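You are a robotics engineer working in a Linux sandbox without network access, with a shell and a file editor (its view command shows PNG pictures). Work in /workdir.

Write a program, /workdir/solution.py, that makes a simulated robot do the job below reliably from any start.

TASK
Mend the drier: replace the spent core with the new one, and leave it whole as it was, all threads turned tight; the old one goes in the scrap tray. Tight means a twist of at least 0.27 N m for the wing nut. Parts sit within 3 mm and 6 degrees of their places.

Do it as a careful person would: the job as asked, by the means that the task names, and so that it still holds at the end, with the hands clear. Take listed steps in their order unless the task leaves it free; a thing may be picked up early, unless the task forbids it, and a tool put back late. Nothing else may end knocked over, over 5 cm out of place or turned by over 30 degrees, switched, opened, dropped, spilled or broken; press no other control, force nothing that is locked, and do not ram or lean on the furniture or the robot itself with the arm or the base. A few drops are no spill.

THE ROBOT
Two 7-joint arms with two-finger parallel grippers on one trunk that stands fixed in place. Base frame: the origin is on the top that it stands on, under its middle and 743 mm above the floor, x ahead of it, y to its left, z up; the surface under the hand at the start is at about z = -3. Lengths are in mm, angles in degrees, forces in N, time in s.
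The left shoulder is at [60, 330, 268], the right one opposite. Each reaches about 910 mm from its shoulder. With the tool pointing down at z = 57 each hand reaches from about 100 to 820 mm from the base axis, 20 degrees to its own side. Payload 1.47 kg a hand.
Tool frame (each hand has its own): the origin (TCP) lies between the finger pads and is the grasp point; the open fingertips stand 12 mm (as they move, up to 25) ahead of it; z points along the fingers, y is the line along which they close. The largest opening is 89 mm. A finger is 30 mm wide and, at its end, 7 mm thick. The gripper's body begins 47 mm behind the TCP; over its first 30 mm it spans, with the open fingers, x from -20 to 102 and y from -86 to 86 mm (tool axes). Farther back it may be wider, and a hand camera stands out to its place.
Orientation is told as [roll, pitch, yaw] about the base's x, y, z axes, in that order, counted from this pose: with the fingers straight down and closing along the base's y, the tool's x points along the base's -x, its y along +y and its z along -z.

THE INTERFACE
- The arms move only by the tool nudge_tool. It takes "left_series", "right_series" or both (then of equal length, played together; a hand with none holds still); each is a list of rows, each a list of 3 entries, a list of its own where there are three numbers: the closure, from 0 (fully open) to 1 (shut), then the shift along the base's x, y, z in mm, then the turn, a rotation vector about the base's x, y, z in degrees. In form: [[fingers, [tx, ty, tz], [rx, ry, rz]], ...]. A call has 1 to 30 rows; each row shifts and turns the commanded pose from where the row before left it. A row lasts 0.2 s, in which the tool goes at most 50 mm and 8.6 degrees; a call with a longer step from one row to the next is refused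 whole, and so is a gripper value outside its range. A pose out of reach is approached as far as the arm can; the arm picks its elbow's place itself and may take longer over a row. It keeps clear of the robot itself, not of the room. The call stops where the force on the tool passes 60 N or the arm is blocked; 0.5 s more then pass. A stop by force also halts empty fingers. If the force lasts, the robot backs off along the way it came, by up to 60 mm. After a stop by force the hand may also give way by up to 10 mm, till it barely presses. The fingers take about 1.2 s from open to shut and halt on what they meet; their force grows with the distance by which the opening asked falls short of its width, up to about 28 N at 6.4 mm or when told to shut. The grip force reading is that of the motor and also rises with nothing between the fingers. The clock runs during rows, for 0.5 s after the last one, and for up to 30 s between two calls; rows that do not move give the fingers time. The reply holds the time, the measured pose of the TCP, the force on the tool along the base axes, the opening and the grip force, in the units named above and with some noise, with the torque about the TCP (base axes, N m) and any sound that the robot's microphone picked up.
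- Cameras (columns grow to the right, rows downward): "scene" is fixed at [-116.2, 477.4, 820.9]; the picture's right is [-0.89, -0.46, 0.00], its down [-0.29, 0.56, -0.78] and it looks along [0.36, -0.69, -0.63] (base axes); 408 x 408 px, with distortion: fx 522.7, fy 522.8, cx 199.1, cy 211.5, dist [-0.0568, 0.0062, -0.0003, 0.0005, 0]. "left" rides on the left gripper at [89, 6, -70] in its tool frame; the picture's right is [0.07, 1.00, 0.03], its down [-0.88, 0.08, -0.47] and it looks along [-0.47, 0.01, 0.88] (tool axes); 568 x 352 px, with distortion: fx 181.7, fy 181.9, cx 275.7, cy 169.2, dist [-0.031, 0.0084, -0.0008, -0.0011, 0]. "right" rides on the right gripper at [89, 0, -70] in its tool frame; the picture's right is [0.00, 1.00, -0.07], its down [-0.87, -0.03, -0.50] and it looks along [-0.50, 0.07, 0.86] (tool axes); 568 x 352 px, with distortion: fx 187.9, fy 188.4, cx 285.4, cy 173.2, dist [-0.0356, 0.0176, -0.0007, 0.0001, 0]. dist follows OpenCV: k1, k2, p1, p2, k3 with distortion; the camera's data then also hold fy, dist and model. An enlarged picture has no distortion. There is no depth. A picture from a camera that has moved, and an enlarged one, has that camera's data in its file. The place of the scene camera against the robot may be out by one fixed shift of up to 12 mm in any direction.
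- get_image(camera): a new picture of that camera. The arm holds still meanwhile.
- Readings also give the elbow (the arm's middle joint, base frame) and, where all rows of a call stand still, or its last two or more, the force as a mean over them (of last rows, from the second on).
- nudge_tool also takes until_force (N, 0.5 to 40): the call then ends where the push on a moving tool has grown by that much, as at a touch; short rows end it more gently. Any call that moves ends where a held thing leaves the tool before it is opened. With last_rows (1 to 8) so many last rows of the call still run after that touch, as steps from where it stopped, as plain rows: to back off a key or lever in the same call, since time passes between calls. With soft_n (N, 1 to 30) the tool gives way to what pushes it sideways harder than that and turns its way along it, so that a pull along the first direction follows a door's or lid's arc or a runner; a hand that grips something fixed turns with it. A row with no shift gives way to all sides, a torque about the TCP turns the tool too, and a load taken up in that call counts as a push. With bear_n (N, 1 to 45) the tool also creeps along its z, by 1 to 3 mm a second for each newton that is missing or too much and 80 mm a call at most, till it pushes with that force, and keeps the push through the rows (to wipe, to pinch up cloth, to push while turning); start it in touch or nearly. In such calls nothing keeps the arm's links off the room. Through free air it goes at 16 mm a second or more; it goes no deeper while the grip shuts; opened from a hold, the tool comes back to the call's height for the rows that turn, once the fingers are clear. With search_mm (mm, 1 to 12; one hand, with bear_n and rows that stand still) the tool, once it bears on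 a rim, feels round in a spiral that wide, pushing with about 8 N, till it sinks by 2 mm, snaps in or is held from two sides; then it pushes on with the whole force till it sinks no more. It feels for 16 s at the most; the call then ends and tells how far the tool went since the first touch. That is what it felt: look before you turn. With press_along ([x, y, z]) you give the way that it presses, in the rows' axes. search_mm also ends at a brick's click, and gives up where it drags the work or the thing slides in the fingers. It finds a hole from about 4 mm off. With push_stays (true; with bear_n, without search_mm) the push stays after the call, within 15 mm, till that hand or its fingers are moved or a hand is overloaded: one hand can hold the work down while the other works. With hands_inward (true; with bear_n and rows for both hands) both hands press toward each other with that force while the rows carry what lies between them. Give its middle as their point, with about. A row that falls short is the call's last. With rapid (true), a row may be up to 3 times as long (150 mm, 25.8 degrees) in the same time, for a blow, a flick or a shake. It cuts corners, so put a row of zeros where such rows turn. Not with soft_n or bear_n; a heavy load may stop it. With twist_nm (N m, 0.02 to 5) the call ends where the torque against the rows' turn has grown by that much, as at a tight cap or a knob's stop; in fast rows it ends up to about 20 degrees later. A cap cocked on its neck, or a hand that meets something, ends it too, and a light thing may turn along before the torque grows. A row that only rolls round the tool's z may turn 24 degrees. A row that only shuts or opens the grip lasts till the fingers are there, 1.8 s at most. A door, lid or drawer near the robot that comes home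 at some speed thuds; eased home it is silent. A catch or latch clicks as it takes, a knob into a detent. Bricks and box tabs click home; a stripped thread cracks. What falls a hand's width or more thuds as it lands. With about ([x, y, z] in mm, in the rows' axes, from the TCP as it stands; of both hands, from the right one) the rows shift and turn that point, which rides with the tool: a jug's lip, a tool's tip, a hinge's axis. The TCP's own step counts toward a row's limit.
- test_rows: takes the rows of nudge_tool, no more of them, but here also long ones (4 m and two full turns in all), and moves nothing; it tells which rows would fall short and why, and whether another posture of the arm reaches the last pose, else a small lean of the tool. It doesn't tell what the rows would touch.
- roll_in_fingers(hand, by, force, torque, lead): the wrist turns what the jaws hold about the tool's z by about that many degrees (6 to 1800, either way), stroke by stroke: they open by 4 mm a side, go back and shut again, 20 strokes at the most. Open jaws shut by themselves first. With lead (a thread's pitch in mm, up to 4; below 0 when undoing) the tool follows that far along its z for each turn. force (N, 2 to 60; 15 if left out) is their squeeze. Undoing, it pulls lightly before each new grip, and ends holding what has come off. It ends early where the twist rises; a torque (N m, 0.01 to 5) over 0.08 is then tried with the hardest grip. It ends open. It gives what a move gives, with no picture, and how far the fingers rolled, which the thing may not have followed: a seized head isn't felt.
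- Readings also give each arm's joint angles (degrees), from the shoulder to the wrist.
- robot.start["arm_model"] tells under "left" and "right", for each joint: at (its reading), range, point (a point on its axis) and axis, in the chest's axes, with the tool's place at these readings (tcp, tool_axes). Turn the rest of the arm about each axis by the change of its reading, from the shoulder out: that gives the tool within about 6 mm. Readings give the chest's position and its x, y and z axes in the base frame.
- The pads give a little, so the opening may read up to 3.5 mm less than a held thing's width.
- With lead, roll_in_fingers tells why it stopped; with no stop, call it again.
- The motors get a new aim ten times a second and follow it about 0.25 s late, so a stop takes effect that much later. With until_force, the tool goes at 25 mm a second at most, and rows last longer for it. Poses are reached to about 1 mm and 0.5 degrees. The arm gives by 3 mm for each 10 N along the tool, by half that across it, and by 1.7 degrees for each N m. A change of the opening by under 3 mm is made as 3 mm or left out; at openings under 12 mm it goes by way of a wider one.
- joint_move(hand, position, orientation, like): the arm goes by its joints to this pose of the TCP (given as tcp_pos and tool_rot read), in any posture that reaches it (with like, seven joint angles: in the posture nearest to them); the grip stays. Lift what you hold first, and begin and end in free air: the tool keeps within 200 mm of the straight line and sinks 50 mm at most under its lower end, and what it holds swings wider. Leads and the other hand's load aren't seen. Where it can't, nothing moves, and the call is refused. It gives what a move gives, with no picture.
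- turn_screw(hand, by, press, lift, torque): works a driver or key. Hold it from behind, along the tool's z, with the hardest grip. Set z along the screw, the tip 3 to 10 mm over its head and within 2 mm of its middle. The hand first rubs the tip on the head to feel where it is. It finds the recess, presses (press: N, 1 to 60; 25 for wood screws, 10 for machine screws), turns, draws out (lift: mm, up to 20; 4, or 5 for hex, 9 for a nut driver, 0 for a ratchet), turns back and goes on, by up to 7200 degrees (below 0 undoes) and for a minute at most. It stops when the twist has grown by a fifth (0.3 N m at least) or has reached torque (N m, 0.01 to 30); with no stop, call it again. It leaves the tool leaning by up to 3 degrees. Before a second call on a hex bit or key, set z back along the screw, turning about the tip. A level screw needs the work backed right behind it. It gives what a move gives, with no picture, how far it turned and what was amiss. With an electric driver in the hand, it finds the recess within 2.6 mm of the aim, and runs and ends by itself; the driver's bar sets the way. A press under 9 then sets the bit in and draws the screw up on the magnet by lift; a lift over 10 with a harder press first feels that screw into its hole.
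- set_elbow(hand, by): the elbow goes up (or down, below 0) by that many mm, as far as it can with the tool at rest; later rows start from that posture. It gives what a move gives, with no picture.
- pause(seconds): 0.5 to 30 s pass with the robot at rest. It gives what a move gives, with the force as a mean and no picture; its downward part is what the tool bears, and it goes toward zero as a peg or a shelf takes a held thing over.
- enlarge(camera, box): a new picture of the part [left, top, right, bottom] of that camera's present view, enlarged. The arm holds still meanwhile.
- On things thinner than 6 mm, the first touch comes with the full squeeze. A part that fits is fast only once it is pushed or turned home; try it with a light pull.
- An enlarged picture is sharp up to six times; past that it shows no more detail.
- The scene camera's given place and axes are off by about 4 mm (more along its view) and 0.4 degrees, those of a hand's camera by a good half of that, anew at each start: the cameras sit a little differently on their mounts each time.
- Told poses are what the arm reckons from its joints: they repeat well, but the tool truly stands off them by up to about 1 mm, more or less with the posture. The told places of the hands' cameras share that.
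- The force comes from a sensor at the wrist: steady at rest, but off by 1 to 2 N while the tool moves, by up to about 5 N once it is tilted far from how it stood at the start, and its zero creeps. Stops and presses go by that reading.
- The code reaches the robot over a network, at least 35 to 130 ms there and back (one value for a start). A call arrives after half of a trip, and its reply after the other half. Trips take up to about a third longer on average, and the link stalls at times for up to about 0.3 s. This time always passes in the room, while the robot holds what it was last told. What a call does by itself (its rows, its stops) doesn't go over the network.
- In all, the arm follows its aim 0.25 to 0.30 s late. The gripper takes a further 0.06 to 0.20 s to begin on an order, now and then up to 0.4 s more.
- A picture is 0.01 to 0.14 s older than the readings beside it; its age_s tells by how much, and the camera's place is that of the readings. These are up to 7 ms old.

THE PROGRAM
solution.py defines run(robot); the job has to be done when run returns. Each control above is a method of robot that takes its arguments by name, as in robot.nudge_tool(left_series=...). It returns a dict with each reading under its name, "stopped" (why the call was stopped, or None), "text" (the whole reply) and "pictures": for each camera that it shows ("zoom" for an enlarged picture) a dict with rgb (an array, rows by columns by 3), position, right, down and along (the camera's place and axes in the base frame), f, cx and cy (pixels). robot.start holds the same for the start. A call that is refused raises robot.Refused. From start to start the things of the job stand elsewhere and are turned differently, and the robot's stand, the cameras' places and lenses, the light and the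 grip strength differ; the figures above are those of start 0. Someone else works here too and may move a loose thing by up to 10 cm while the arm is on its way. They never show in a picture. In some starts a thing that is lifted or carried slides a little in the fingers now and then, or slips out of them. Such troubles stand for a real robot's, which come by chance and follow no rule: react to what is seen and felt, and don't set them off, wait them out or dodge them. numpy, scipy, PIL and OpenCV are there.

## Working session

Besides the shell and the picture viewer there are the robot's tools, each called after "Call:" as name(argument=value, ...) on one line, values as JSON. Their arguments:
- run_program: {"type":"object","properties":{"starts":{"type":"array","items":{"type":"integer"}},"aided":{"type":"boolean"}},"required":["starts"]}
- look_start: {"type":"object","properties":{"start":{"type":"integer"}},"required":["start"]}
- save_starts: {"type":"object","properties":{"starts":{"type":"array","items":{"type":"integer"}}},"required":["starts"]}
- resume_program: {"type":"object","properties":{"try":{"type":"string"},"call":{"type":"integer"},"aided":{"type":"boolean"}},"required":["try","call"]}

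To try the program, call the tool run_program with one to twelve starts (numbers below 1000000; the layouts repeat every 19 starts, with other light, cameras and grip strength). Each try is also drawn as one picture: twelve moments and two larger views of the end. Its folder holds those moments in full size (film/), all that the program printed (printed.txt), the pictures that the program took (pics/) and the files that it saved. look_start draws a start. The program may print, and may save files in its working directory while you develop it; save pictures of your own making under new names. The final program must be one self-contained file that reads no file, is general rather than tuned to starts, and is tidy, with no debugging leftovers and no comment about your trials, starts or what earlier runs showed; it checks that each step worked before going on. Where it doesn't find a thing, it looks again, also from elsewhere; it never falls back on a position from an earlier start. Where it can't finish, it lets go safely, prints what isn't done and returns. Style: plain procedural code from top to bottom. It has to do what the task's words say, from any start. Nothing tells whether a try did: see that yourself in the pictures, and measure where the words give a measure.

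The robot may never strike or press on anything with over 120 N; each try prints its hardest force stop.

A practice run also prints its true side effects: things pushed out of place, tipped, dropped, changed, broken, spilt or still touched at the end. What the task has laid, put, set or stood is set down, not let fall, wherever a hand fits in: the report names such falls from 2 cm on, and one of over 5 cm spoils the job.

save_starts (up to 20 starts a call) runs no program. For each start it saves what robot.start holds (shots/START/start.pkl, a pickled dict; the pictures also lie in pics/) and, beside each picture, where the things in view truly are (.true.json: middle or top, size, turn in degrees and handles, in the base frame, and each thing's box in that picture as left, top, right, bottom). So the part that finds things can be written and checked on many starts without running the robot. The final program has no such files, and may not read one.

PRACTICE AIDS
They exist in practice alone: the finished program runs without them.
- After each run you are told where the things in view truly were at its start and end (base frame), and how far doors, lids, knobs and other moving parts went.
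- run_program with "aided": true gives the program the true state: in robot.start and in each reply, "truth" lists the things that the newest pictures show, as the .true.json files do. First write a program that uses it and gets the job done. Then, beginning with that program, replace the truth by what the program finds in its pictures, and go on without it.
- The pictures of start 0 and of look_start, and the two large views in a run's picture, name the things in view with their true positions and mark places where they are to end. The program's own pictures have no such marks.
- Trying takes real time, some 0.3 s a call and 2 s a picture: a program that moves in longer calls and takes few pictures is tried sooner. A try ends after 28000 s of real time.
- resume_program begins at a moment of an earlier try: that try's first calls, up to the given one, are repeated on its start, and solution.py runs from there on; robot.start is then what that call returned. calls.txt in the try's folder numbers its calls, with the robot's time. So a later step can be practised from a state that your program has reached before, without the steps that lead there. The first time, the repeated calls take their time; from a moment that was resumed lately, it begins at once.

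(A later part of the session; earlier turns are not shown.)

View /workdir/runs/013_start202/film.png

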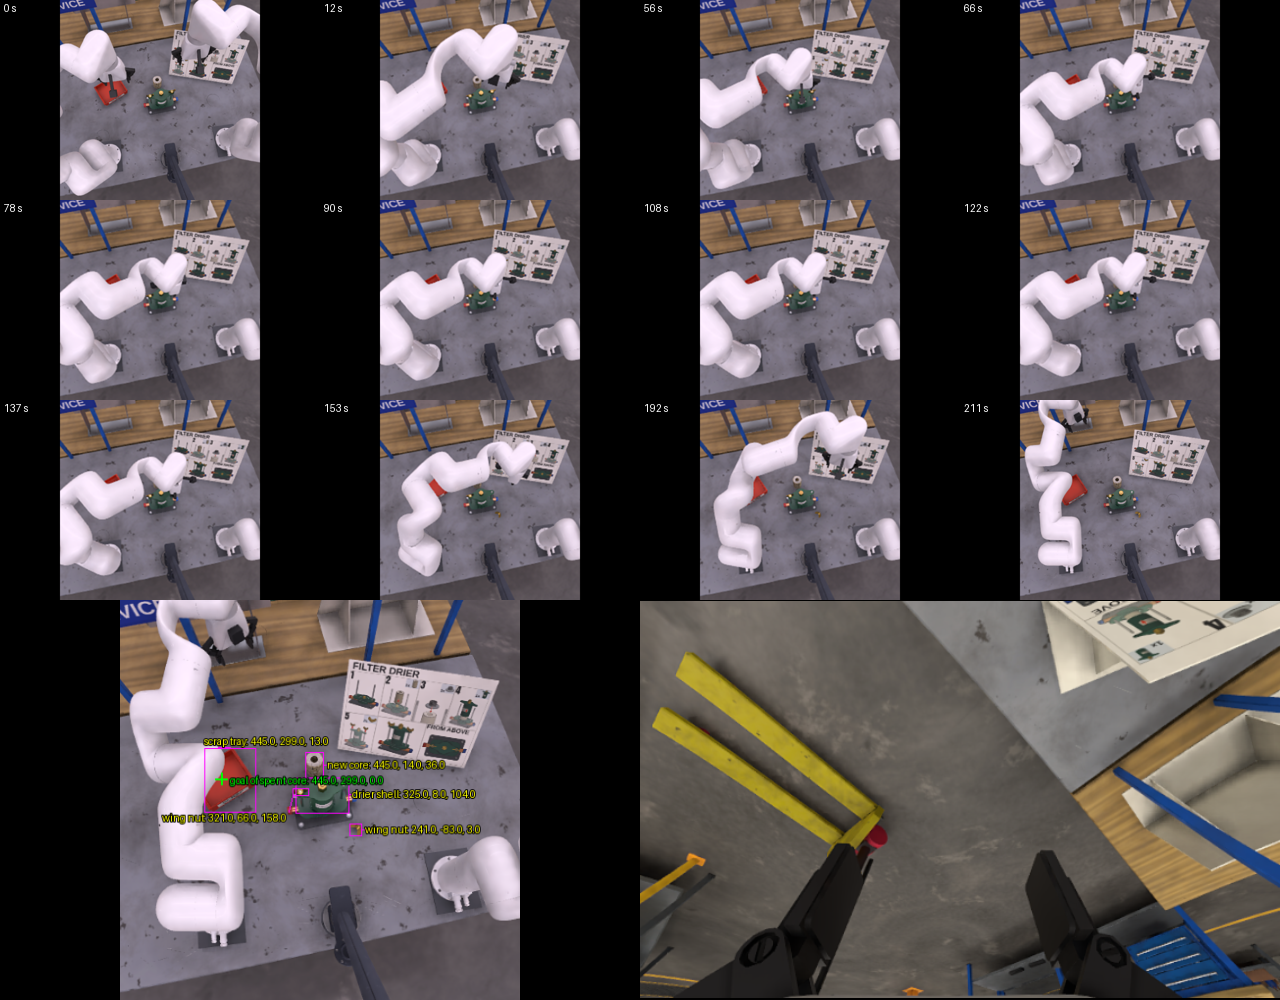

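```bash
cd /workdir && cat mk.sh && wc -l src/*.py && cat src/a_shapes.py
```

```text
#!/bin/sh
# mk.sh [extra dev files] : builds solution.py
cd /workdir; cat src/*.py "$@" > solution.py; python3 -c "import ast;ast.parse(open('solution.py').read())"; wc -l solution.py
  305 src/a_shapes.py
  277 src/b_vision.py
  238 src/c_motion.py
  138 src/d_survey.py
  342 src/e_handling.py
 1300 total
"""Replace the spent core of a filter drier.

The left hand does the work and its camera does the looking. Every thing is a set of convex
solids. The edges of these solids are fitted to the pictures, and the same solids keep the hand
clear of the things. Lengths are in mm and angles in degrees; a pose is a 4 x 4 matrix.
"""
from itertools import product
from types import SimpleNamespace

import cv2
import numpy as np
from numpy.linalg import inv, norm
from scipy.spatial import ConvexHull
from scipy.spatial.transform import Rotation

UP = np.array([0.0, 0.0, 1.0])
SHOULDER = np.array([60.0, 330.0])
WIDEST = 89.0
PAST_WINGS = 52.0
TIGHT = 0.42
SURE = 0.08
STATIONS = [(280, -40, 400), (200, -130, 400), (420, 60, 400), (380, -200, 420), (280, 160, 400)]

# The drier at its nominal size; heights count from the seat that core and shell stand on.
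SEAT_HEIGHT = 43.0
ROD_SPREAD = 62.3
ROD_TOP = 130.0
FLANGE_TOP = 119.3
CORE_LENGTH = 86.4
PEG_LENGTH = 9.0
PITCH = 1.5

# Colours as (hue, tolerance of the hue, least saturation).
GREEN = (145, 35, 0.3)
RED = (355, 30, 0.55)
BRASS = (43, 18, 0.55)
CREAM = (43, 25, 0.16)
BROWN = (28, 30, 0.22)

work = SimpleNamespace()


class Trouble(Exception):
    """The job cannot go on."""


# ---------------------------------------------------------------- geometry

def pose(at=(0, 0, 0), turn=(0, 0, 0)):
    matrix = np.eye(4)
    matrix[:3, :3] = cv2.Rodrigues(np.radians(turn))[0]
    matrix[:3, 3] = at
    return matrix


def yawed(angle):
    return pose(turn=UP * angle)


def raised(matrix, by):
    return pose(UP * by) @ matrix


def apply(matrix, points):
    return points @ matrix[:3, :3].T + matrix[:3, 3]


def unit(vectors):
    return vectors / (norm(vectors, axis=-1, keepdims=True) + 1e-12)


def turn_of(matrix):
    return Rotation.from_matrix(matrix[:3, :3]).as_rotvec(degrees=True)


def tilt_of(matrix):
    return np.degrees(np.arccos(np.clip(matrix[2, 2], -1, 1)))


def bearing(vector):
    return np.degrees(np.arctan2(vector[1], vector[0]))


def wrapped(angle, period=360):
    return (angle + period / 2) % period - period / 2


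def box(xs, ys, zs):
    return np.array(list(product(xs, ys, zs)), float)


def ring(radius, z, x=0.0, y=0.0, sides=24):
    angles = np.linspace(0, 2 * np.pi, sides + 1)
    return np.c_[x + radius * np.sin(angles), y + radius * np.cos(angles), np.full(sides + 1, z)]


def lathe(profile, x=0.0, y=0.0, sides=24):
    return np.vstack([ring(radius, z, x, y, sides)[:-1] for radius, z in profile])


def cylinder(radius, zs, x=0.0, y=0.0, sides=24):
    return lathe([(radius, z) for z in zs], x, y, sides)


def slab(half_x, half_y, corner, zs):
    centres = product((corner - half_x, half_x - corner), (corner - half_y, half_y - corner))
    return np.vstack([cylinder(corner, zs, x, y, 20) for x, y in centres])


def planes_of(solid):
    return np.unique(ConvexHull(solid).equations.round(5), axis=0)


def distance(hulls, points):
    """How far each point lies at least from the nearest solid; below zero inside."""
    return np.min([(points @ hull[:, :3].T + hull[:, 3]).max(1) for hull in hulls], axis=0)


def hidden(hulls, points, eye):
    """Which points the solids hide from the eye."""
    rays = eye - points
    covered = np.zeros(len(points), bool)
    for hull in hulls:
        rate = rays @ hull[:, :3].T + 1e-9
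        crossing = -(points @ hull[:, :3].T + hull[:, 3] + 0.05) / rate
        covered |= np.where(rate < 0, crossing, 0.004).max(1) < np.where(rate > 0, crossing, 1).min(1)
    return covered


def surface(solid, spacing):
    """Points all over a solid's faces."""
    points = []
    for corners in solid[ConvexHull(solid).simplices]:
        steps = int(norm(corners - np.roll(corners, 1, 0), axis=1).max() / spacing) + 1
        a, b = np.triu_indices(steps + 1)
        points.append(np.c_[a, b - a, steps - b] @ corners / steps)
    points = np.vstack([solid] + points)
    return points[np.unique((points / spacing).round(), axis=0, return_index=True)[1]]


def edge_samples(start, end, left, right, sharp, spacing):
    """Rows of point, tangent, the normals of both faces, sharpness and weight along an edge."""
    length = norm(end - start) / spacing
    count = max(1, round(length))
    return [np.r_[start + share * (end - start), unit(end - start), left, right, sharp, length / count]
            for share in (np.arange(count) + 0.5) / count]


def make_shape(solids, spacing, lines=(), fillers=()):
    """Edge samples and surface points of convex solids.

    Lines are drawn on the faces, each as (points, normals); fillers take up room but show no edge.
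    """
    edges = []
    for solid in solids:
        hull = ConvexHull(solid)
        normals = hull.equations[:, :3]
        for face, corner in product(range(len(normals)), range(3)):
            other = hull.neighbors[face, corner]
            flatness = normals[face] @ normals[other]
            if other > face and flatness < 0.9999:
                start, end = solid[np.delete(hull.simplices[face], corner)]
                edges += edge_samples(start, end, normals[face], normals[other], flatness < 0.92, spacing)
    solids = list(solids) + list(fillers)
    hulls, corners, samples = [planes_of(solid) for solid in solids], np.vstack(solids), np.array(edges)
    samples = samples[sum(distance([hull], samples[:, :3]) < 0.1 for hull in hulls) < 2]
    for points, normals in lines:
        for start, end, normal in zip(points, points[1:], np.broadcast_to(normals, points.shape)):
            samples = np.vstack([samples] + edge_samples(start, end, normal, normal, True, spacing))
    centre = (corners.min(0) + corners.max(0)) / 2
    return SimpleNamespace(
        points=samples[:, :3], tangents=samples[:, 3:6], left=samples[:, 6:9], right=samples[:, 9:12],
        sharp=samples[:, 12] > 0, weights=samples[:, 13], hulls=hulls, corners=corners, centre=centre,
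        radius=norm(corners - centre, axis=1).max(), outlines={},
        cloud=np.vstack([surface(solid, 2.5 * spacing) for solid in solids]))


# ---------------------------------------------------------------- the things and the hand

def nut_shape():
    """The wings lie along x."""
    wing = [(6.6, 2.1), (13.2, 3.9), (21, 12.3), (21, 22.9), (16.1, 26.2), (6.6, 15.4)]
    wings = [np.vstack([box([side * x], [-2.7, 2.7], [z]) for x, z in wing]) for side in (-1, 1)]
    hub = lathe([(9.1, 0), (8.9, 11.5), (7.7, 13.3)])
    return make_shape([hub] + wings, 0.8, [(ring(4.35, 13.3), UP), (ring(4.35, 0), -UP)])


def shell_shape():
    """The ears lie along x; two flats of the hexagon face them."""
    flange = (113.4, FLANGE_TOP)
    hexagon = lathe([(13.6, FLANGE_TOP), (13.6, 145)], sides=6)
    solids = [cylinder(35.5, (0, flange[0]), sides=40), cylinder(36.4, flange, sides=40), hexagon,
              cylinder(6.4, (145, 151.5))]
    lines = [(ring(32.5, 0), -UP)]
    for side in (-1, 1):
        solids.append(cylinder(13.7, flange, side * ROD_SPREAD))
        solids.append(np.vstack([box([side * 24], [-24.3, 24.3], flange), box([side * 62], [-11.2, 11.2], flange)]))
        lines.append((ring(4.7, FLANGE_TOP, side * ROD_SPREAD), UP))
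        arc = np.radians(np.r_[-43.5:43.5:13j, 43.5:-43.5:13j, -43.5])
        outward = np.c_[np.sin(arc), side * np.cos(arc), 0 * arc]
        label = 35.8 * outward + np.outer([48.1] * 13 + [81.4] * 13 + [48.1], UP)
        lines.append((label, outward))
    return make_shape(solids, 2, lines)


def core_shape():
    body = cylinder(26.6, (0.2, CORE_LENGTH - 0.6), sides=32)
    return make_shape([body], 1.5, [(ring(11.7, CORE_LENGTH), UP), (ring(11.7, 0), -UP)])


def plate_shape():
    """A disc with the peg below and the spring above."""
    solids = [cylinder(10.5, (0, PEG_LENGTH)), cylinder(25.7, (PEG_LENGTH, 12.8), sides=32), cylinder(14, (12.8, 32))]
    return make_shape(solids, 1, [(ring(11.3, 32), UP)])


def base_shape():
    """The rods and the pipes lie along x."""
    solids = [slab(92.4, 65.3, 13.7, (-SEAT_HEIGHT, -39.6)), slab(77.7, 43.6, 27, (-9, -0.5)),
              cylinder(41.4, (-0.5, 8.3), sides=40), lathe([(10.5, 8.3), (8.6, 17)])]
    for side in (-1, 1):
        solids.append(lathe([(4.05, -0.5), (4.05, 128.6), (3, ROD_TOP)], side * ROD_SPREAD, sides=20))
        along_x = pose((0, 0, -22.7), (0, side * 90, 0))
        solids += [apply(along_x, cylinder(12.7, (96.8, 111.4))), apply(along_x, cylinder(11, (30, 96.8)))]
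    return make_shape(solids, 2, [(ring(37.9, 8.3, sides=40), UP)], [cylinder(36, (-39.6, -9))])


def tray_shape():
    walls = [box([side * 75, side * 71], [-71, 71], [0, 35]) for side in (-1, 1)]
    walls += [box([-75, 75], [side * 75, side * 71], [0, 35]) for side in (-1, 1)]
    floor = box([-70.5, 70.5], [-70.5, 70.5], [4.2])[[0, 1, 3, 2, 0]]
    return make_shape(walls, 2.5, [(floor, UP)], [box([-70, 70], [-70, 70], [0, 4])])


def leaflet_shape():
    """A folded card that stands like a tent, its ridge along x."""
    return make_shape([np.vstack([box([-209, 209], [-96, 96], [0]), box([-209, 209], [0], [264])])], 4)


def finger_advance(opening):
    """How far the linkage has carried the fingers forward at this opening."""
    return np.sqrt(55 ** 2 - (opening / 2 - 9.03) ** 2) - 42.04


def finger_poses(opening):
    return [yawed(angle) @ pose((0, opening / 2, finger_advance(opening))) for angle in (0, 180)]


def finger_shape():
    """Pad, plate and rib; y counts outward from the pad's face."""
    solids = []
    for half, tip, corner, ys in (14.6, 10.6, 2.5, (0, 1.95)), (15.9, 11.3, 3, (1.95, 6.9)), (7.8, 4.9, 7.3, (6.9, 13.9)):
        solids.append(slab(half, 20, corner, ys)[:, [0, 2, 1]] + UP * (tip - 20))
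    link = np.vstack([box([-10, 10], [12], [-60, -25]), box([-10, 10], [45], [-75, -45])])
    return make_shape(solids, 1.5, fillers=[box([-17, 17], [-1, 18], [-60, -24]), link])


def hand_solids(opening):
    """The room that hand and wrist take up, in the tool's frame."""
    face, tip, elbow = opening / 2, finger_advance(opening), 53 + 0.39 * opening
    solids = []
    for side in np.array([1, 1, 1]), np.array([1, -1, 1]):
        solids += [side * box([-16, 16], [face, face + 7], [tip - 30, tip + 11.3]),
                   side * box([-8, 8], [face, face + 14], [tip - 30, tip + 5]),
                   side * box([-17, 17], [face, face + 18], [tip - 45, tip - 24]),
                   side * np.vstack([box([-10, 10], [face + 14], [-80, tip - 22]), box([-10, 10], [elbow], [-80, -35])])]
    camera = box([-10, 22], [-18, 18], [-32, 8]) + work.mount[:3, 3]
    return solids + [np.vstack([box([-23, 23], [-52, 52], [-47]), box([-38, 38], [-52, 52], [-155, -85])]),
                     np.vstack([camera, box([25], [-12, 12], [-100, -65])]),
                     box([-56, 0], [-25, 25], [-122, -83]),
                     cylinder(48, (-300, -155), sides=8)]


def robot_cloud():
    """Points on the arms' pedestals and on the camera mast between them."""
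    solids = [cylinder(56, (0, 105), -5), box([-110, -5], [-28, 28], [0, 170])]
    for y in (-330, 330):
        solids += [cylinder(66, (0, 330), 60, y), box([-25, 145], [y - 85, y + 85], [0, 8])]
    return np.vstack([surface(solid, 10) for solid in solids])


def make_thing(name, shape, colour=None, fallen=(), period=180):
    """Fallen are the ways it can lie, as (tilt, roll); period is the yaw after which it looks the same."""
    thing = SimpleNamespace(name=name, shape=shape, colour=colour, rests=[(0, 0), *fallen], period=period,
                            size=np.ones(3), pose=None)
    work.things.append(thing)
    return thing


def sized(thing, at=None):
    """The matrix that takes a thing's shape into the room."""
    return (thing.pose if at is None else at) @ np.diag([*thing.size, 1])


def middle(thing, at=None):
    return apply(sized(thing, at), thing.shape.centre)


def lowest(thing, at=None):
    return apply(sized(thing, at), thing.shape.corners)[:, 2].min()


def others(*things):
    """All further things whose places are known."""
    return [other for other in work.things if other.pose is not None and all(other is not thing for thing in things)]
```

```bash
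cd /workdir && cat src/b_vision.py
```

```text
# ---------------------------------------------------------------- seeing

def camera_pose(picture):
    matrix = pose(picture["position"])
    matrix[:3, :3] = Rotation.from_matrix(np.c_[picture["right"], picture["down"], picture["along"]]).as_matrix()
    return matrix


def lens_of(picture):
    return SimpleNamespace(focal=np.array([picture["f"], picture.get("fy", picture["f"])]),
                           centre=np.array([picture["cx"], picture["cy"]]),
                           dist=picture.get("dist"), size=np.array(picture["rgb"].shape[1::-1]))


def project(lens, points):
    """Pixels of points that are given in the camera's frame."""
    flat = points[..., :2] / np.maximum(points[..., 2:], 5)
    if lens.dist is not None:
        k1, k2, p1, p2, k3 = lens.dist
        r2 = np.minimum((flat ** 2).sum(-1, keepdims=True), 4.5)
        flat = flat * (1 + r2 * (k1 + r2 * (k2 + r2 * k3)) + 2 * flat @ [[p2], [p1]]) + r2 * [p2, p1]
    return lens.centre + lens.focal * flat


def in_picture(lens, pixels):
    return ((pixels > 3) & (pixels < lens.size - 4)).all(-1)


def make_view(picture, opening):
    """A picture with the tool's pose, the fingers in it and the pixels that the hand leaves free."""
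    tool = camera_pose(picture) @ inv(work.told_mount)
    view = SimpleNamespace(tool=tool, lens=lens_of(picture), maps={},
                           image=cv2.GaussianBlur(picture["rgb"].astype(np.float32), (0, 0), 0.8),
                           free=np.ones(picture["rgb"].shape[:2], np.uint8))
    view.fingers = [SimpleNamespace(shape=work.finger, size=np.ones(3), pose=tool @ at) for at in finger_poses(opening)]
    for solid in hand_solids(opening)[:9]:
        pixels = project(view.lens, apply(inv(work.mount), solid)).astype(np.int32)
        cv2.fillConvexPoly(view.free, cv2.convexHull(pixels), 0)
    return view


def to_camera(view):
    return inv(view.tool @ work.mount)


def outline(shape, eye):
    """Numbers of the edge samples that show from the eye, which is given in the shape's frame."""
    rays = eye - shape.points
    left, right = (rays * shape.left).sum(1) > 0, (rays * shape.right).sum(1) > 0
    chosen = np.flatnonzero((left != right) | (shape.sharp & left))
    return chosen[~hidden(shape.hulls, shape.points[chosen], eye)]


def in_sight(view, points, things):
    """Which points of the room are in the picture and not behind one of the things."""
    eye = (view.tool @ work.mount)[:3, 3]
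    seen = in_picture(view.lens, project(view.lens, apply(to_camera(view), points)))
    for thing in things:
        off_ray = norm(np.cross(unit(points - eye), middle(thing) - eye), axis=1)
        near = np.flatnonzero(seen & (off_ray < thing.shape.radius * thing.size.max()))
        if len(near):
            back = inv(sized(thing))
            seen[near] = ~hidden(thing.shape.hulls, apply(back, points[near]), apply(back, eye))
    return seen


def edge_pixels(view, matrix, points, tangents):
    """Pixels of edge samples and the edges' normals in the picture."""
    pixels = project(view.lens, apply(matrix, points))
    along = unit(project(view.lens, apply(matrix, points + 0.05 * tangents)) - pixels)
    return pixels, along[:, ::-1] * [-1, 1]


def match_edges(view, thing, reach):
    """For each visible edge sample, the likeliest edge of the picture within reach pixels."""
    shape, matrix = thing.shape, to_camera(view) @ sized(thing)
    chosen = outline(shape, inv(matrix)[:3, 3])
    in_front = [other for other in others() + view.fingers if other is not thing]
    chosen = chosen[in_sight(view, apply(sized(thing), shape.points[chosen]), in_front)]
    if len(chosen) < 5:
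        return None
    pixels, normals = edge_pixels(view, matrix, shape.points[chosen], shape.tangents[chosen])
    offsets = np.arange(-reach - 1, reach + 1.1, 0.5)
    profile = 0
    for aside in (-3, -1.5, 0, 1.5, 3):
        grid = (pixels + aside * normals[:, ::-1] * [-1, 1])[:, None] + normals[:, None] * offsets[:, None]
        profile += cv2.remap(view.image, grid.astype(np.float32), None, cv2.INTER_LINEAR, borderMode=cv2.BORDER_REPLICATE)
    slope = norm(profile[:, 2:] - profile[:, :-2], axis=2) / 5
    before, here, after, offsets = slope[:, :-2], slope[:, 1:-1], slope[:, 2:], offsets[2:-2]
    peak = (here > before) & (here >= after)
    best = np.arange(len(chosen)), (peak * here / (here + 10) * np.exp(-(offsets / reach) ** 2)).argmax(1)
    between = 0.25 * (before - after)[best] / np.minimum((before - 2 * here + after)[best], -1e-6)
    found = pixels + normals * (offsets[best[1]] + np.clip(between, -0.25, 0.25))[:, None]
    return SimpleNamespace(view=view, thing=thing, points=shape.points[chosen], normals=normals, found=found,
                           weights=shape.weights[chosen], trust=(peak * here ** 2 / (here ** 2 + 25))[best])


def misses(matches):
    return np.concatenate([
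        ((project(m.view.lens, apply(to_camera(m.view) @ sized(m.thing), m.points)) - m.found) * m.normals).sum(1)
        for m in matches])


def adjust(pairs, place, spreads, reaches):
    """Bring things onto the edges in views, given as pairs; returns the share of the edges that fit.

    place(numbers) sets the poses; the numbers are expected at zero, give or take their spreads.
    """
    numbers, prior = np.zeros(len(spreads)), np.diag(8 / np.square(spreads))
    for reach in reaches:
        place(numbers)
        matches = [match for match in (match_edges(view, thing, reach) for view, thing in pairs) if match]
        if not matches:
            return 0.0
        weights = np.concatenate([match.weights for match in matches])
        trust = np.concatenate([match.trust for match in matches])
        miss, rates = misses(matches), []
        for nudge in 1e-3 * np.eye(len(numbers)):
            place(numbers + nudge)
            rates.append((misses(matches) - miss) / 1e-3)
        rates, step = np.array(rates), 0 * numbers
        for _ in range(6):
            pull = rates * weights * trust / (1 + ((miss + step @ rates) * 3 / reach) ** 2) ** 2
            step = -np.linalg.solve(pull @ rates.T + prior, pull @ miss + prior @ numbers)
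        numbers += step
    place(numbers)
    return weights[(abs(miss + step @ rates) < 1.3) & (trust > 0.25)].sum() / (weights.sum() + 5)


def fit(thing, views, spreads=(10, 10, 10, 10, 10, 10), reaches=(8, 6, 4, 3, 2.5), axes=np.eye(4)):
    """Refine a thing's pose; spreads are for shifts along the axes and for turns round them."""
    pivot = axes.copy()
    pivot[:3, 3] = middle(thing)
    start = inv(pivot) @ thing.pose

    def place(numbers):
        thing.pose = pivot @ pose(numbers[:3], numbers[3:]) @ start

    return adjust([(view, thing) for view in views], place, spreads, reaches)


def fit_with_size(thing, views, stretches, reaches=(10, 8, 6, 4, 3, 2.5)):
    """Refine place, yaw and size of a thing on the table; each stretch is a way in which it may grow."""
    start, size = thing.pose, thing.size

    def place(numbers):
        thing.pose = start @ pose(numbers[:3], UP * numbers[3])
        thing.size = size + numbers[4:] @ np.array(stretches) / 100

    return adjust([(view, thing) for view in views], place, [20, 20, 1.5, 10] + [5] * len(stretches), reaches)


def edge_maps(view, shrink):
    """For eight directions, how well an edge runs that way near each pixel of the shrunk picture."""
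    if shrink not in view.maps:
        image = cv2.resize(view.image, None, fx=1 / shrink, fy=1 / shrink, interpolation=cv2.INTER_AREA)
        slope = (cv2.Sobel(image, -1, 1, 0) + 1j * cv2.Sobel(image, -1, 0, 1)) / 8
        doubled = (slope ** 2).sum(2) / ((abs(slope) ** 2).sum(2) + 12)
        maps = np.array([np.maximum((doubled * np.exp(-0.25j * np.pi * k)).real, 0) ** 2 for k in range(8)], np.float32)
        view.maps[shrink] = np.array([cv2.GaussianBlur(one, (0, 0), 0.8) for one in maps - maps.mean(0)])
    return view.maps[shrink]


def colour_map(view, colour):
    """How much each pixel looks like the colour, the table counting as grey; no colour means grey."""
    if colour not in view.maps:
        hue, saturation, value = cv2.split(cv2.cvtColor(view.image / work.grey, cv2.COLOR_RGB2HSV))
        if colour is None:
            like = np.clip(2 - saturation / 0.14, 0, 1)
        else:
            like = np.clip(3 - 2 * abs(wrapped(hue - colour[0])) / colour[1], 0, 1)
            like *= np.clip(2 * saturation / colour[2] - 0.7, 0, 1) * (value > 0.15)
        view.maps[colour] = cv2.GaussianBlur(like, (0, 0), 1)
    return view.maps[colour]


def sketch(shape, eye):
    """A few edge samples that stand for the outline as seen from about there."""
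    key = (*(7 * unit(eye - shape.centre)).round(), round(3 * np.log(norm(eye - shape.centre))))
    if key not in shape.outlines:
        chosen = outline(shape, eye)
        lengths = np.cumsum(np.r_[0, shape.weights[chosen]])
        picks = np.searchsorted(lengths, (np.arange(64) + 0.5) / 64 * lengths[-1]) - 1
        shape.outlines[key] = chosen[picks] if len(chosen) else chosen
    return shape.outlines[key]


def likeness(thing, views, at, shifts=np.zeros((1, 3)), grain=1.5):
    """How well edges and colour bear out the thing at a pose under each shift; grain is the slack in mm."""
    shape, edges, colours, seen = thing.shape, 0, 0, np.full(len(shifts), 24.0)
    for view in views:
        matrix = to_camera(view) @ sized(thing, at)
        depth = apply(matrix, shape.centre)[2]
        if depth < 40:
            continue
        chosen = sketch(shape, inv(matrix)[:3, 3])
        points, inward = shape.points[chosen], -unit(shape.left[chosen] + shape.right[chosen])
        pixels, normals = edge_pixels(view, matrix, points, shape.tangents[chosen])
        inward = project(view.lens, apply(matrix, points + 2 * inward)) - pixels
        way = (np.arctan2(normals[:, 1], normals[:, 0]) * 8 / np.pi).round().astype(int) % 8
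        pixels = project(view.lens, apply(matrix, points) + (shifts @ to_camera(view)[:3, :3].T)[:, None])
        inside = in_picture(view.lens, pixels)
        column, row = np.clip(pixels + 0.5 + inward, 0, view.lens.size - 1).astype(int).transpose(2, 0, 1)
        inside &= view.free[row, column] > 0
        colours += (colour_map(view, thing.colour)[row, column] * inside).sum(1)
        shrink = int(np.clip(round(grain * view.lens.focal[0] / depth / 2.5), 1, 8))
        maps = edge_maps(view, shrink)
        last = np.array(maps.shape[:0:-1]) - 1
        column, row = np.clip((pixels + 0.5) / shrink, 0, last).astype(int).transpose(2, 0, 1)
        edges += (maps[way, row, column] * inside).sum(1)
        seen += np.where(inside.any(1), 0.7 * inside.sum(1) + 0.3 * len(chosen), 0)
    return edges / seen * (0.15 + np.minimum(1.3 * colours / seen, 0.85))


def grain_of(thing):
    return max(2.0, thing.shape.radius / 16)


def search(thing, views, starts, span):
    """Shift each start pose level by up to span; returns (likeness, pose), the best first."""
    grain = grain_of(thing)
    steps = grain * np.arange(-np.ceil(span / grain), np.ceil(span / grain) + 1)
    shifts, found = box(steps, steps, [0]), []
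    for start in starts:
        scores = likeness(thing, views, start, shifts, grain)
        found.append((scores.max(), pose(shifts[scores.argmax()]) @ start))
    return sorted(found, key=lambda pair: -pair[0])


def resting(thing, turn, place, floor):
    """The pose of a thing that is turned so and lies with its middle over the place."""
    at = pose(np.r_[place[:2] - middle(thing, turn)[:2], 0]) @ turn
    return raised(at, floor - lowest(thing, at))


def rest_poses(thing, rests, place, floor):
    """The thing in each of the rests and at each yaw that looks different."""
    poses = []
    for tilt, roll in rests:
        turn, period = pose(turn=(tilt, 0, 0)) @ yawed(roll), 360 if tilt % 180 else max(thing.period, 1)
        poses += [resting(thing, yawed(yaw) @ turn, place, floor) for yaw in range(0, period, 10)]
    return poses


def likely_places(thing, views, height, centre, span, count):
    """The places round the centre, clear of known things, where the views show most of the thing's colour."""
    steps = np.arange(-span, span + 1, 8.0)
    places = box(centre[0] + steps, centre[1] + steps, [work.table + height])
    votes, seen = 0, 0.5
    for view in views:
        like = colour_map(view, thing.colour)
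        if thing.colour is None:
            like = like * edge_maps(view, 1).max(0)
        blur = 0.25 * thing.shape.radius * view.lens.focal[0] / (view.tool[2, 3] + 70 - work.table - height)
        pixels = project(view.lens, apply(to_camera(view), places))
        column, row = np.clip(pixels, 0, view.lens.size - 1).astype(int).T
        sight = in_sight(view, places, others(thing)) & (view.free[row, column] > 0)
        votes, seen = votes + sight * np.sqrt(cv2.GaussianBlur(like * view.free, (0, 0), blur)[row, column]), seen + sight
    votes, chosen = votes / seen, []
    for other in others(thing):
        votes[distance(other.shape.hulls, apply(inv(sized(other)), places)) < 0] = 0
    while len(chosen) < count and votes.max() > 0.1:
        chosen.append(places[votes.argmax()])
        votes[norm(places - chosen[-1], axis=1) < 15 + 0.4 * thing.shape.radius] = 0
    return chosen


def sweep(thing, views, rests, centre, span, count, floor=0.0):
    """Search the table round the centre for a thing; returns (likeness, pose) for each likely place."""
    found = []
    height = floor + min(thing.shape.centre[2] * thing.size[2], 35 if len(rests) > 1 else 130)
    for place in likely_places(thing, views, height, centre, span, count):
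        starts = rest_poses(thing, rests, place, work.table + floor)
        found.append(search(thing, views, starts, 12 + 0.25 * thing.shape.radius)[0])
    return sorted(found, key=lambda pair: -pair[0])
```

```bash
cd /workdir && cat src/c_motion.py
```

```text
# ---------------------------------------------------------------- moving

def note(reading):
    """Take over the left arm's readings; returns why the call was stopped, if it was."""
    turn = Rotation.from_euler("xyz", reading["left_tool_rot"], degrees=True).as_rotvec(degrees=True)
    work.tool = pose(reading["left_tcp_pos"], turn) @ pose(turn=(0, 180, 0))
    work.opening, work.wrist = reading["left_gripper_width"], reading["left_joint angles"][6]
    work.force, work.twist = np.array(reading["left_contact_force"]), reading["left_ft_torque"][2]
    if work.held:
        work.held.pose = work.tool @ work.grip
    return reading.get("stopped")


def row(shift=(0, 0, 0), turn=(0, 0, 0)):
    return [work.closure, [float(x) for x in shift], [float(x) for x in turn]]


def play(rows, **options):
    """Play any number of rows; returns why they were stopped, if they were."""
    for first in range(0, len(rows), 30):
        stopped = note(work.robot.nudge_tool(left_series=rows[first:first + 30], **options))
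        if stopped:
            return stopped
    return None


def jaw_row(opening):
    work.closure = float(np.clip(1 - opening / WIDEST, 0, 1))
    return row()


def set_jaws(opening):
    if abs(opening - WIDEST * (1 - work.closure)) > 1 or opening > work.opening + 3:
        play([jaw_row(opening)])


def pointing_down(at, yaw, lean=(0, 0, 0)):
    return pose(at, lean) @ yawed(yaw) @ pose(turn=(0, 180, 0))


def lean_of(tool):
    return unit(np.cross(-UP, tool[:3, 2])) * (180 - tilt_of(tool))


def yaw_of(tool):
    return bearing(-(pose(turn=-lean_of(tool)) @ tool)[:3, 0])


def wrist_at(tool):
    """The last joint's angle at a pose, reckoned from its present one."""
    swing = bearing(tool[:2, 3] - SHOULDER) - bearing(work.tool[:2, 3] - SHOULDER)
    return wrapped(work.wrist + yaw_of(tool) - yaw_of(work.tool) - swing)


def between(start, end, stride, angle):
    """Poses on the straight way to the end, turning the way round that the wrist allows."""
    shift, lean = end[:3, 3] - start[:3, 3], lean_of(end) - lean_of(start)
    turn = wrist_at(end) - wrist_at(start) + bearing(end[:2, 3] - SHOULDER) - bearing(start[:2, 3] - SHOULDER)
    count = int(max(norm(shift) / stride, (abs(turn) + norm(lean)) / angle)) + 1
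    return [pointing_down(start[:3, 3] + share * shift, yaw_of(start) + share * turn, lean_of(start) + share * lean)
            for share in np.arange(1, count + 1) / count]


def rows_through(corners, stride=40, angle=8):
    rows, last = [], work.tool
    for corner in corners:
        for step in between(last, corner, stride, angle):
            rows.append(row(step[:3, 3] - last[:3, 3], turn_of(step @ inv(last))))
            last = step
    return rows


def in_reach(corners):
    try:
        return "every row is in reach" in work.robot.test_rows(left_series=rows_through(corners, 150, 40))["text"]
    except work.robot.Refused:
        return False


def spin_rows(angle, rise=0.0, pace=23):
    """Rows that roll the tool round its own axis, anticlockwise as seen from above."""
    count = int(abs(angle) / pace) + 1
    return [row(UP * rise / count, UP * angle / count)] * count


def feel_to(target, force):
    """Go slowly to the target; returns why the hand stopped on the way, if it did."""
    return play(rows_through([target], 5, 2), until_force=force)


def settle_on(target):
    """Take out what is left between the tool and a target close by."""
    for _ in range(3):
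        if norm(target[:2, 3] - work.tool[:2, 3]) < 0.5 and norm(turn_of(target @ inv(work.tool))) < 0.4:
            return
        play(rows_through([target], 10, 4))


# ---------------------------------------------------------------- keeping clear

def cells_of(points):
    return tuple(np.clip((points[:, :2] + [300, 900]) / 2, 0, [649, 899]).round().astype(int).T)


def height_map(margin, *left_out):
    """How high things stand over each 2 mm square of the table, with a margin round them."""
    heights = np.full((650, 900), work.table, np.float32)
    for cloud in [work.robot_cloud] + [apply(sized(thing), thing.shape.cloud) for thing in others(*left_out)]:
        np.maximum.at(heights, cells_of(cloud), cloud[:, 2])
    return cv2.dilate(heights, cv2.getStructuringElement(cv2.MORPH_ELLIPSE, (margin + 1, margin + 1)))


def depths(heights, points):
    """How far each point lies under the height map."""
    return heights[cells_of(points)] - points[:, 2]


def hand_cloud(opening):
    opening = 2 * round(opening / 2)
    if opening not in work.hand_clouds:
        work.hand_clouds[opening] = np.vstack([surface(solid, 7) for solid in hand_solids(opening)])
    return work.hand_clouds[opening]


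def crowding(maps, points):
    """What it costs to be there, from height maps with growing margins; endless where there is no room."""
    if depths(maps[0], points).max() > 0:
        return np.inf
    return sum(4 * np.sqrt((depths(heights, points) > -4 * rank).sum()) for rank, heights in enumerate(maps))


def margin_maps(*left_out):
    return [height_map(margin, *left_out) for margin in (4, 10, 20, 34)]


def route(target):
    """The corners of the way to a target: up, across as low as is safe, and down."""
    body = hand_cloud(work.opening)
    if work.held:
        body = np.vstack([body, apply(sized(work.held, work.grip), work.held.shape.cloud)])
    heights = height_map(14, work.held)
    level = 14 + max(step[2, 3] + depths(heights, apply(step, body)).max()
                     for step in [work.tool] + between(work.tool, target, 10, 6))
    return [raised(corner, max(0, level - corner[2, 3])) for corner in (work.tool, target)] + [target]


def travel(target):
    """Go to the target over whatever is in the way; returns whether the hand got there."""
    stopped = play(rows_through(route(target), 22 if work.held else 42))
    if stopped and not work.held:
        raise Trouble("the hand was stopped on its way: " + stopped)
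    return not stopped


def best_in_reach(options, corners_of, tries=40):
    """Of (cost, ...) options, the cheapest one whose corners the arm can follow."""
    for option in sorted(options, key=lambda option: option[0])[:tries]:
        if option[0] < np.inf and in_reach(corners_of(option)):
            return option
    return None


def wrist_cost(tool):
    wrist = wrist_at(tool)
    return np.inf if abs(wrist) > 168 else abs(wrist - work.wrist) / 12 + max(0, abs(wrist) - 140) / 2


def park_right_arm():
    """Take the right arm up and out to its side."""
    rise = max(0.0, 470 - work.robot.start["right_tcp_pos"][2])
    note(work.robot.nudge_tool(right_series=[[0, [0, 0, rise / 8], [0, 0, 0]]] * 8))
    for place in [440, -715, 440], [400, -660, 470], [420, -560, 470]:
        try:
            if not note(work.robot.joint_move(hand="right", position=place, orientation=[0, 0, -45],
                                              like=[120, -10, -165, 85, -3, 85, -90])):
                return
        except work.robot.Refused:
            continue
    raise Trouble("the right arm cannot make room")


# ---------------------------------------------------------------- looking

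def wide_view():
    return make_view(work.robot.get_image(camera="left")["pictures"]["left"], work.opening)


def close_view(point, radius):
    """An enlarged picture of a ball round the point."""
    spot = apply(inv(work.tool @ work.told_mount), point)
    size = work.lens.size
    half = size * np.clip(radius * work.lens.focal[0] * norm(spot) / spot[2] ** 2 / size[1], 1 / 11, 1 / 2)
    centre = np.clip(project(work.lens, spot), half, size - half)
    corners = [int(x) for x in np.r_[centre - half, centre + half]]
    return make_view(work.robot.enlarge(camera="left", box=corners)["pictures"]["zoom"], work.opening)


def view_of(thing, slack=15):
    return close_view(middle(thing), max(0.85 * thing.shape.radius * thing.size[0], 28) + slack)


def look_round(at, take=lambda: [wide_view()]):
    """Views from one place in four directions."""
    set_jaws(WIDEST)
    side = 1 if work.wrist > 0 else -1
    first = pointing_down(at, 135 * side - wrist_at(pointing_down(at, 0)))
    if not in_reach(route(first) + [first @ yawed(270 * side)]):
        return []
    travel(first)
    views = take()
    for _ in range(3):
        play(spin_rows(-90 * side))
        views += take()
    return views


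def views_from_above(thing, slack=15, count=2):
    """Close views of a thing from sides that lie well apart."""
    set_jaws(WIDEST)
    maps, centre, views = margin_maps(), middle(thing), []
    probes = apply(sized(thing), thing.shape.cloud[::len(thing.shape.cloud) // 30])
    options = []
    for yaw, height, back in product(range(0, 360, 30), (65, 130, 220), (0, 80)):
        tool = pointing_down((*centre[:2], probes[:, 2].max() + height), yaw) @ pose((back, 0, 0))
        cost = crowding(maps[1:], apply(tool, hand_cloud(WIDEST)))
        if cost < np.inf:
            sight = in_sight(SimpleNamespace(tool=tool, lens=work.lens), probes, others(thing)).mean()
            options.append((cost + (height + 2 * back) / 4 - 150 * sight, tool, yaw))
    for _ in range(count):
        best = best_in_reach([(cost + wrist_cost(tool), tool, yaw) for cost, tool, yaw in options],
                             lambda option: route(option[1]), 60)
        if best:
            travel(best[1])
            views.append(view_of(thing, slack))
            options = [option for option in options if abs(wrapped(option[2] - best[2])) > 75]
    return views
```

```bash
cd /workdir && cat src/d_survey.py
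```

```text
# ---------------------------------------------------------------- finding the things

def set_up(robot):
    work.robot, work.held, work.closure, work.things, work.hand_clouds = robot, None, 0.0, [], {}
    note(robot.start)
    picture = robot.start["pictures"]["left"]
    work.lens, work.told_mount = lens_of(picture), inv(work.tool) @ camera_pose(picture)
    work.mount, work.table = work.told_mount, -5.0
    work.finger, work.robot_cloud = finger_shape(), robot_cloud()
    work.base = make_thing("drier's base", base_shape(), GREEN)
    work.tray = make_thing("scrap tray", tray_shape(), RED, period=90)
    work.leaflet = make_thing("leaflet", leaflet_shape())
    work.shell = make_thing("shell", shell_shape(), GREEN, [(90, roll) for roll in (-20, -10, 0, 10, 20)])
    work.plate = make_thing("spring plate", plate_shape(), None, [(30, 0), (121, 0), (180, 0)], 0)
    core, nut = core_shape(), nut_shape()
    work.spent = make_thing("spent core", core, BROWN, [(90, 0)], 0)
    work.fresh = make_thing("new core", core, CREAM, [(90, 0)], 0)
    work.nuts = [make_thing("wing nut", nut, BRASS, [(113, 0), (90, -18), (90, 18), (180, 0)]) for _ in range(2)]
    describe_holds()


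def seat(height=0.0, side=0):
    """A pose on the drier's axis, or on that of one of its rods."""
    return work.base.pose @ pose(work.base.size * (side * ROD_SPREAD, 0, height))


def find_on_table(thing, views, sizes, stretches, count, floor=0.0):
    """Search the whole table for an upright thing of uncertain size; returns the share of its edges that fit."""
    tries, results = [], []
    for size in sizes:
        thing.size = np.ones(3) * size
        tries += [(score, at, thing.size) for score, at in sweep(thing, views, [(0, 0)], (300, -50), 520, count, floor)]
    for _, thing.pose, thing.size in sorted(tries, key=lambda entry: -entry[0])[:5]:
        share = fit_with_size(thing, views, stretches)
        results.append((share * likeness(thing, views, thing.pose)[0], share, thing.pose, thing.size))
    _, share, thing.pose, thing.size = max(results + [(0, 0, None, thing.size)], key=lambda entry: entry[0])
    return share


def measure_drier():
    """From all round the drier, fit its place and size together with the camera's seat on the hand."""
    shell, base = work.shell, work.base
    base.pose, base.size = shell.pose, shell.size
    centre = seat(110)[:3, 3]
    views = look_round(centre + 100 * UP, lambda: [wide_view(), close_view(centre, 85)])
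    if not views:
        raise Trouble("the drier is out of reach")
    set_jaws(26)
    views.append(close_view(apply(work.tool, 12 * UP), 26))
    start, size = shell.pose, shell.size

    def place(numbers):
        work.mount = work.told_mount @ pose(numbers[:3], numbers[3:6])
        shell.size = base.size = size + numbers[6] / 100
        shell.pose = start @ pose(numbers[7:10], UP * numbers[10])
        base.pose = shell.pose @ pose((*numbers[11:13], 0), UP * numbers[13])

    pairs = [(view, thing) for view in views for thing in [shell, base] + view.fingers]
    spreads = [3, 3, 3, 0.3, 0.3, 0.3, 5, 10, 10, 10, 5, 0.1, 0.1, 0.05]
    if adjust(pairs, place, spreads, (14, 12, 10, 8, 8, 6, 5, 4, 3, 2.5, 2)) < 0.55:
        raise Trouble("the drier does not look as it should")
    work.table = seat(-SEAT_HEIGHT)[2, 3]
    for part in [work.plate, work.spent, work.fresh] + work.nuts:
        part.size = shell.size
    for nut, side in zip(work.nuts, (-1, 1)):
        if not identify(nut, views[1::2], on_rod(side), 2):
            nut.pose = seat(FLANGE_TOP, side)
    return views[:-1:2]


def on_rod(side):
    """The ways a nut can sit on its rod."""
    return [seat(height, side) @ yawed(yaw) for height in np.linspace(FLANGE_TOP, ROD_TOP, 4) for yaw in range(0, 180, 10)]


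def survey():
    """Look round from one station after another till drier, tray and new core are found."""
    views = []
    for station in STATIONS:
        views += look_round(station)
        if not views:
            continue
        if work.base.pose is None:
            work.grey = np.median([view.image[:len(view.image) // 3] for view in views], axis=(0, 1, 2))
            if find_on_table(work.shell, views, (0.9, 0.98), [[1, 1, 1]], 4, 0.94 * SEAT_HEIGHT) < 0.45:
                work.shell.pose = None
                continue
            views += measure_drier()
        for thing, sizes, stretches, count, least in (
                (work.leaflet, (0.94, 0.98, 1.02, 1.06), [[1, 1, 1]], 16, 0.4),
                (work.tray, [(x, y, 1) for x, y in product((0.92, 1.04), repeat=2)], np.eye(3), 3, 0.5),
                (work.fresh, [work.base.size], [[0, 0, 0]], 250, 0.6)):
            if find_on_table(thing, views, sizes, stretches, count) < least:
                thing.pose = None
        if work.tray.pose is not None and work.fresh.pose is not None:
            return
    missing = [thing.name for thing in (work.base, work.tray, work.fresh) if thing.pose is None]
    raise Trouble("cannot find the " + " nor the ".join(missing))


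def identify(thing, views, starts, span):
    """Fit a part from the likeliest of the start poses; returns whether the views bear it out."""
    before, results = thing.pose, []
    for _, thing.pose in search(thing, views, starts, span)[:4]:
        share = fit(thing, views)
        results.append((share * likeness(thing, views, thing.pose)[0], thing.pose))
    score, best = max(results, key=lambda entry: entry[0])
    thing.pose = best if score > SURE else before
    return score > SURE


def still_there(thing):
    """With one picture, confirm and refine the place of a part whose height is known."""
    before, view = thing.pose, view_of(thing)
    thing.pose = search(thing, [view], [before], 4)[0][1]
    share = fit(thing, [view], (5, 5, 0.05, 0.03, 0.03, 5))
    if share * likeness(thing, [view], thing.pose)[0] > SURE:
        return True
    thing.pose = before
    return False


def find(thing):
    """Look for a part where it was last, then round there, then all over the table."""
    starts = [thing.pose @ yawed(yaw) for yaw in range(0, max(thing.period, 1), 12)]
    if identify(thing, views_from_above(thing), starts, 10):
        return
    last, thing.pose, views = middle(thing), None, []
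    for station in [(*last[:2], 320)] + STATIONS:
        views += look_round(station)
        for _, thing.pose in sweep(thing, views, thing.rests, last, 450, 12)[:2]:
            starts = rest_poses(thing, thing.rests, middle(thing), work.table)
            if identify(thing, views_from_above(thing, 25), starts, 16):
                return
        thing.pose = None
    raise Trouble("cannot find the " + thing.name)
```

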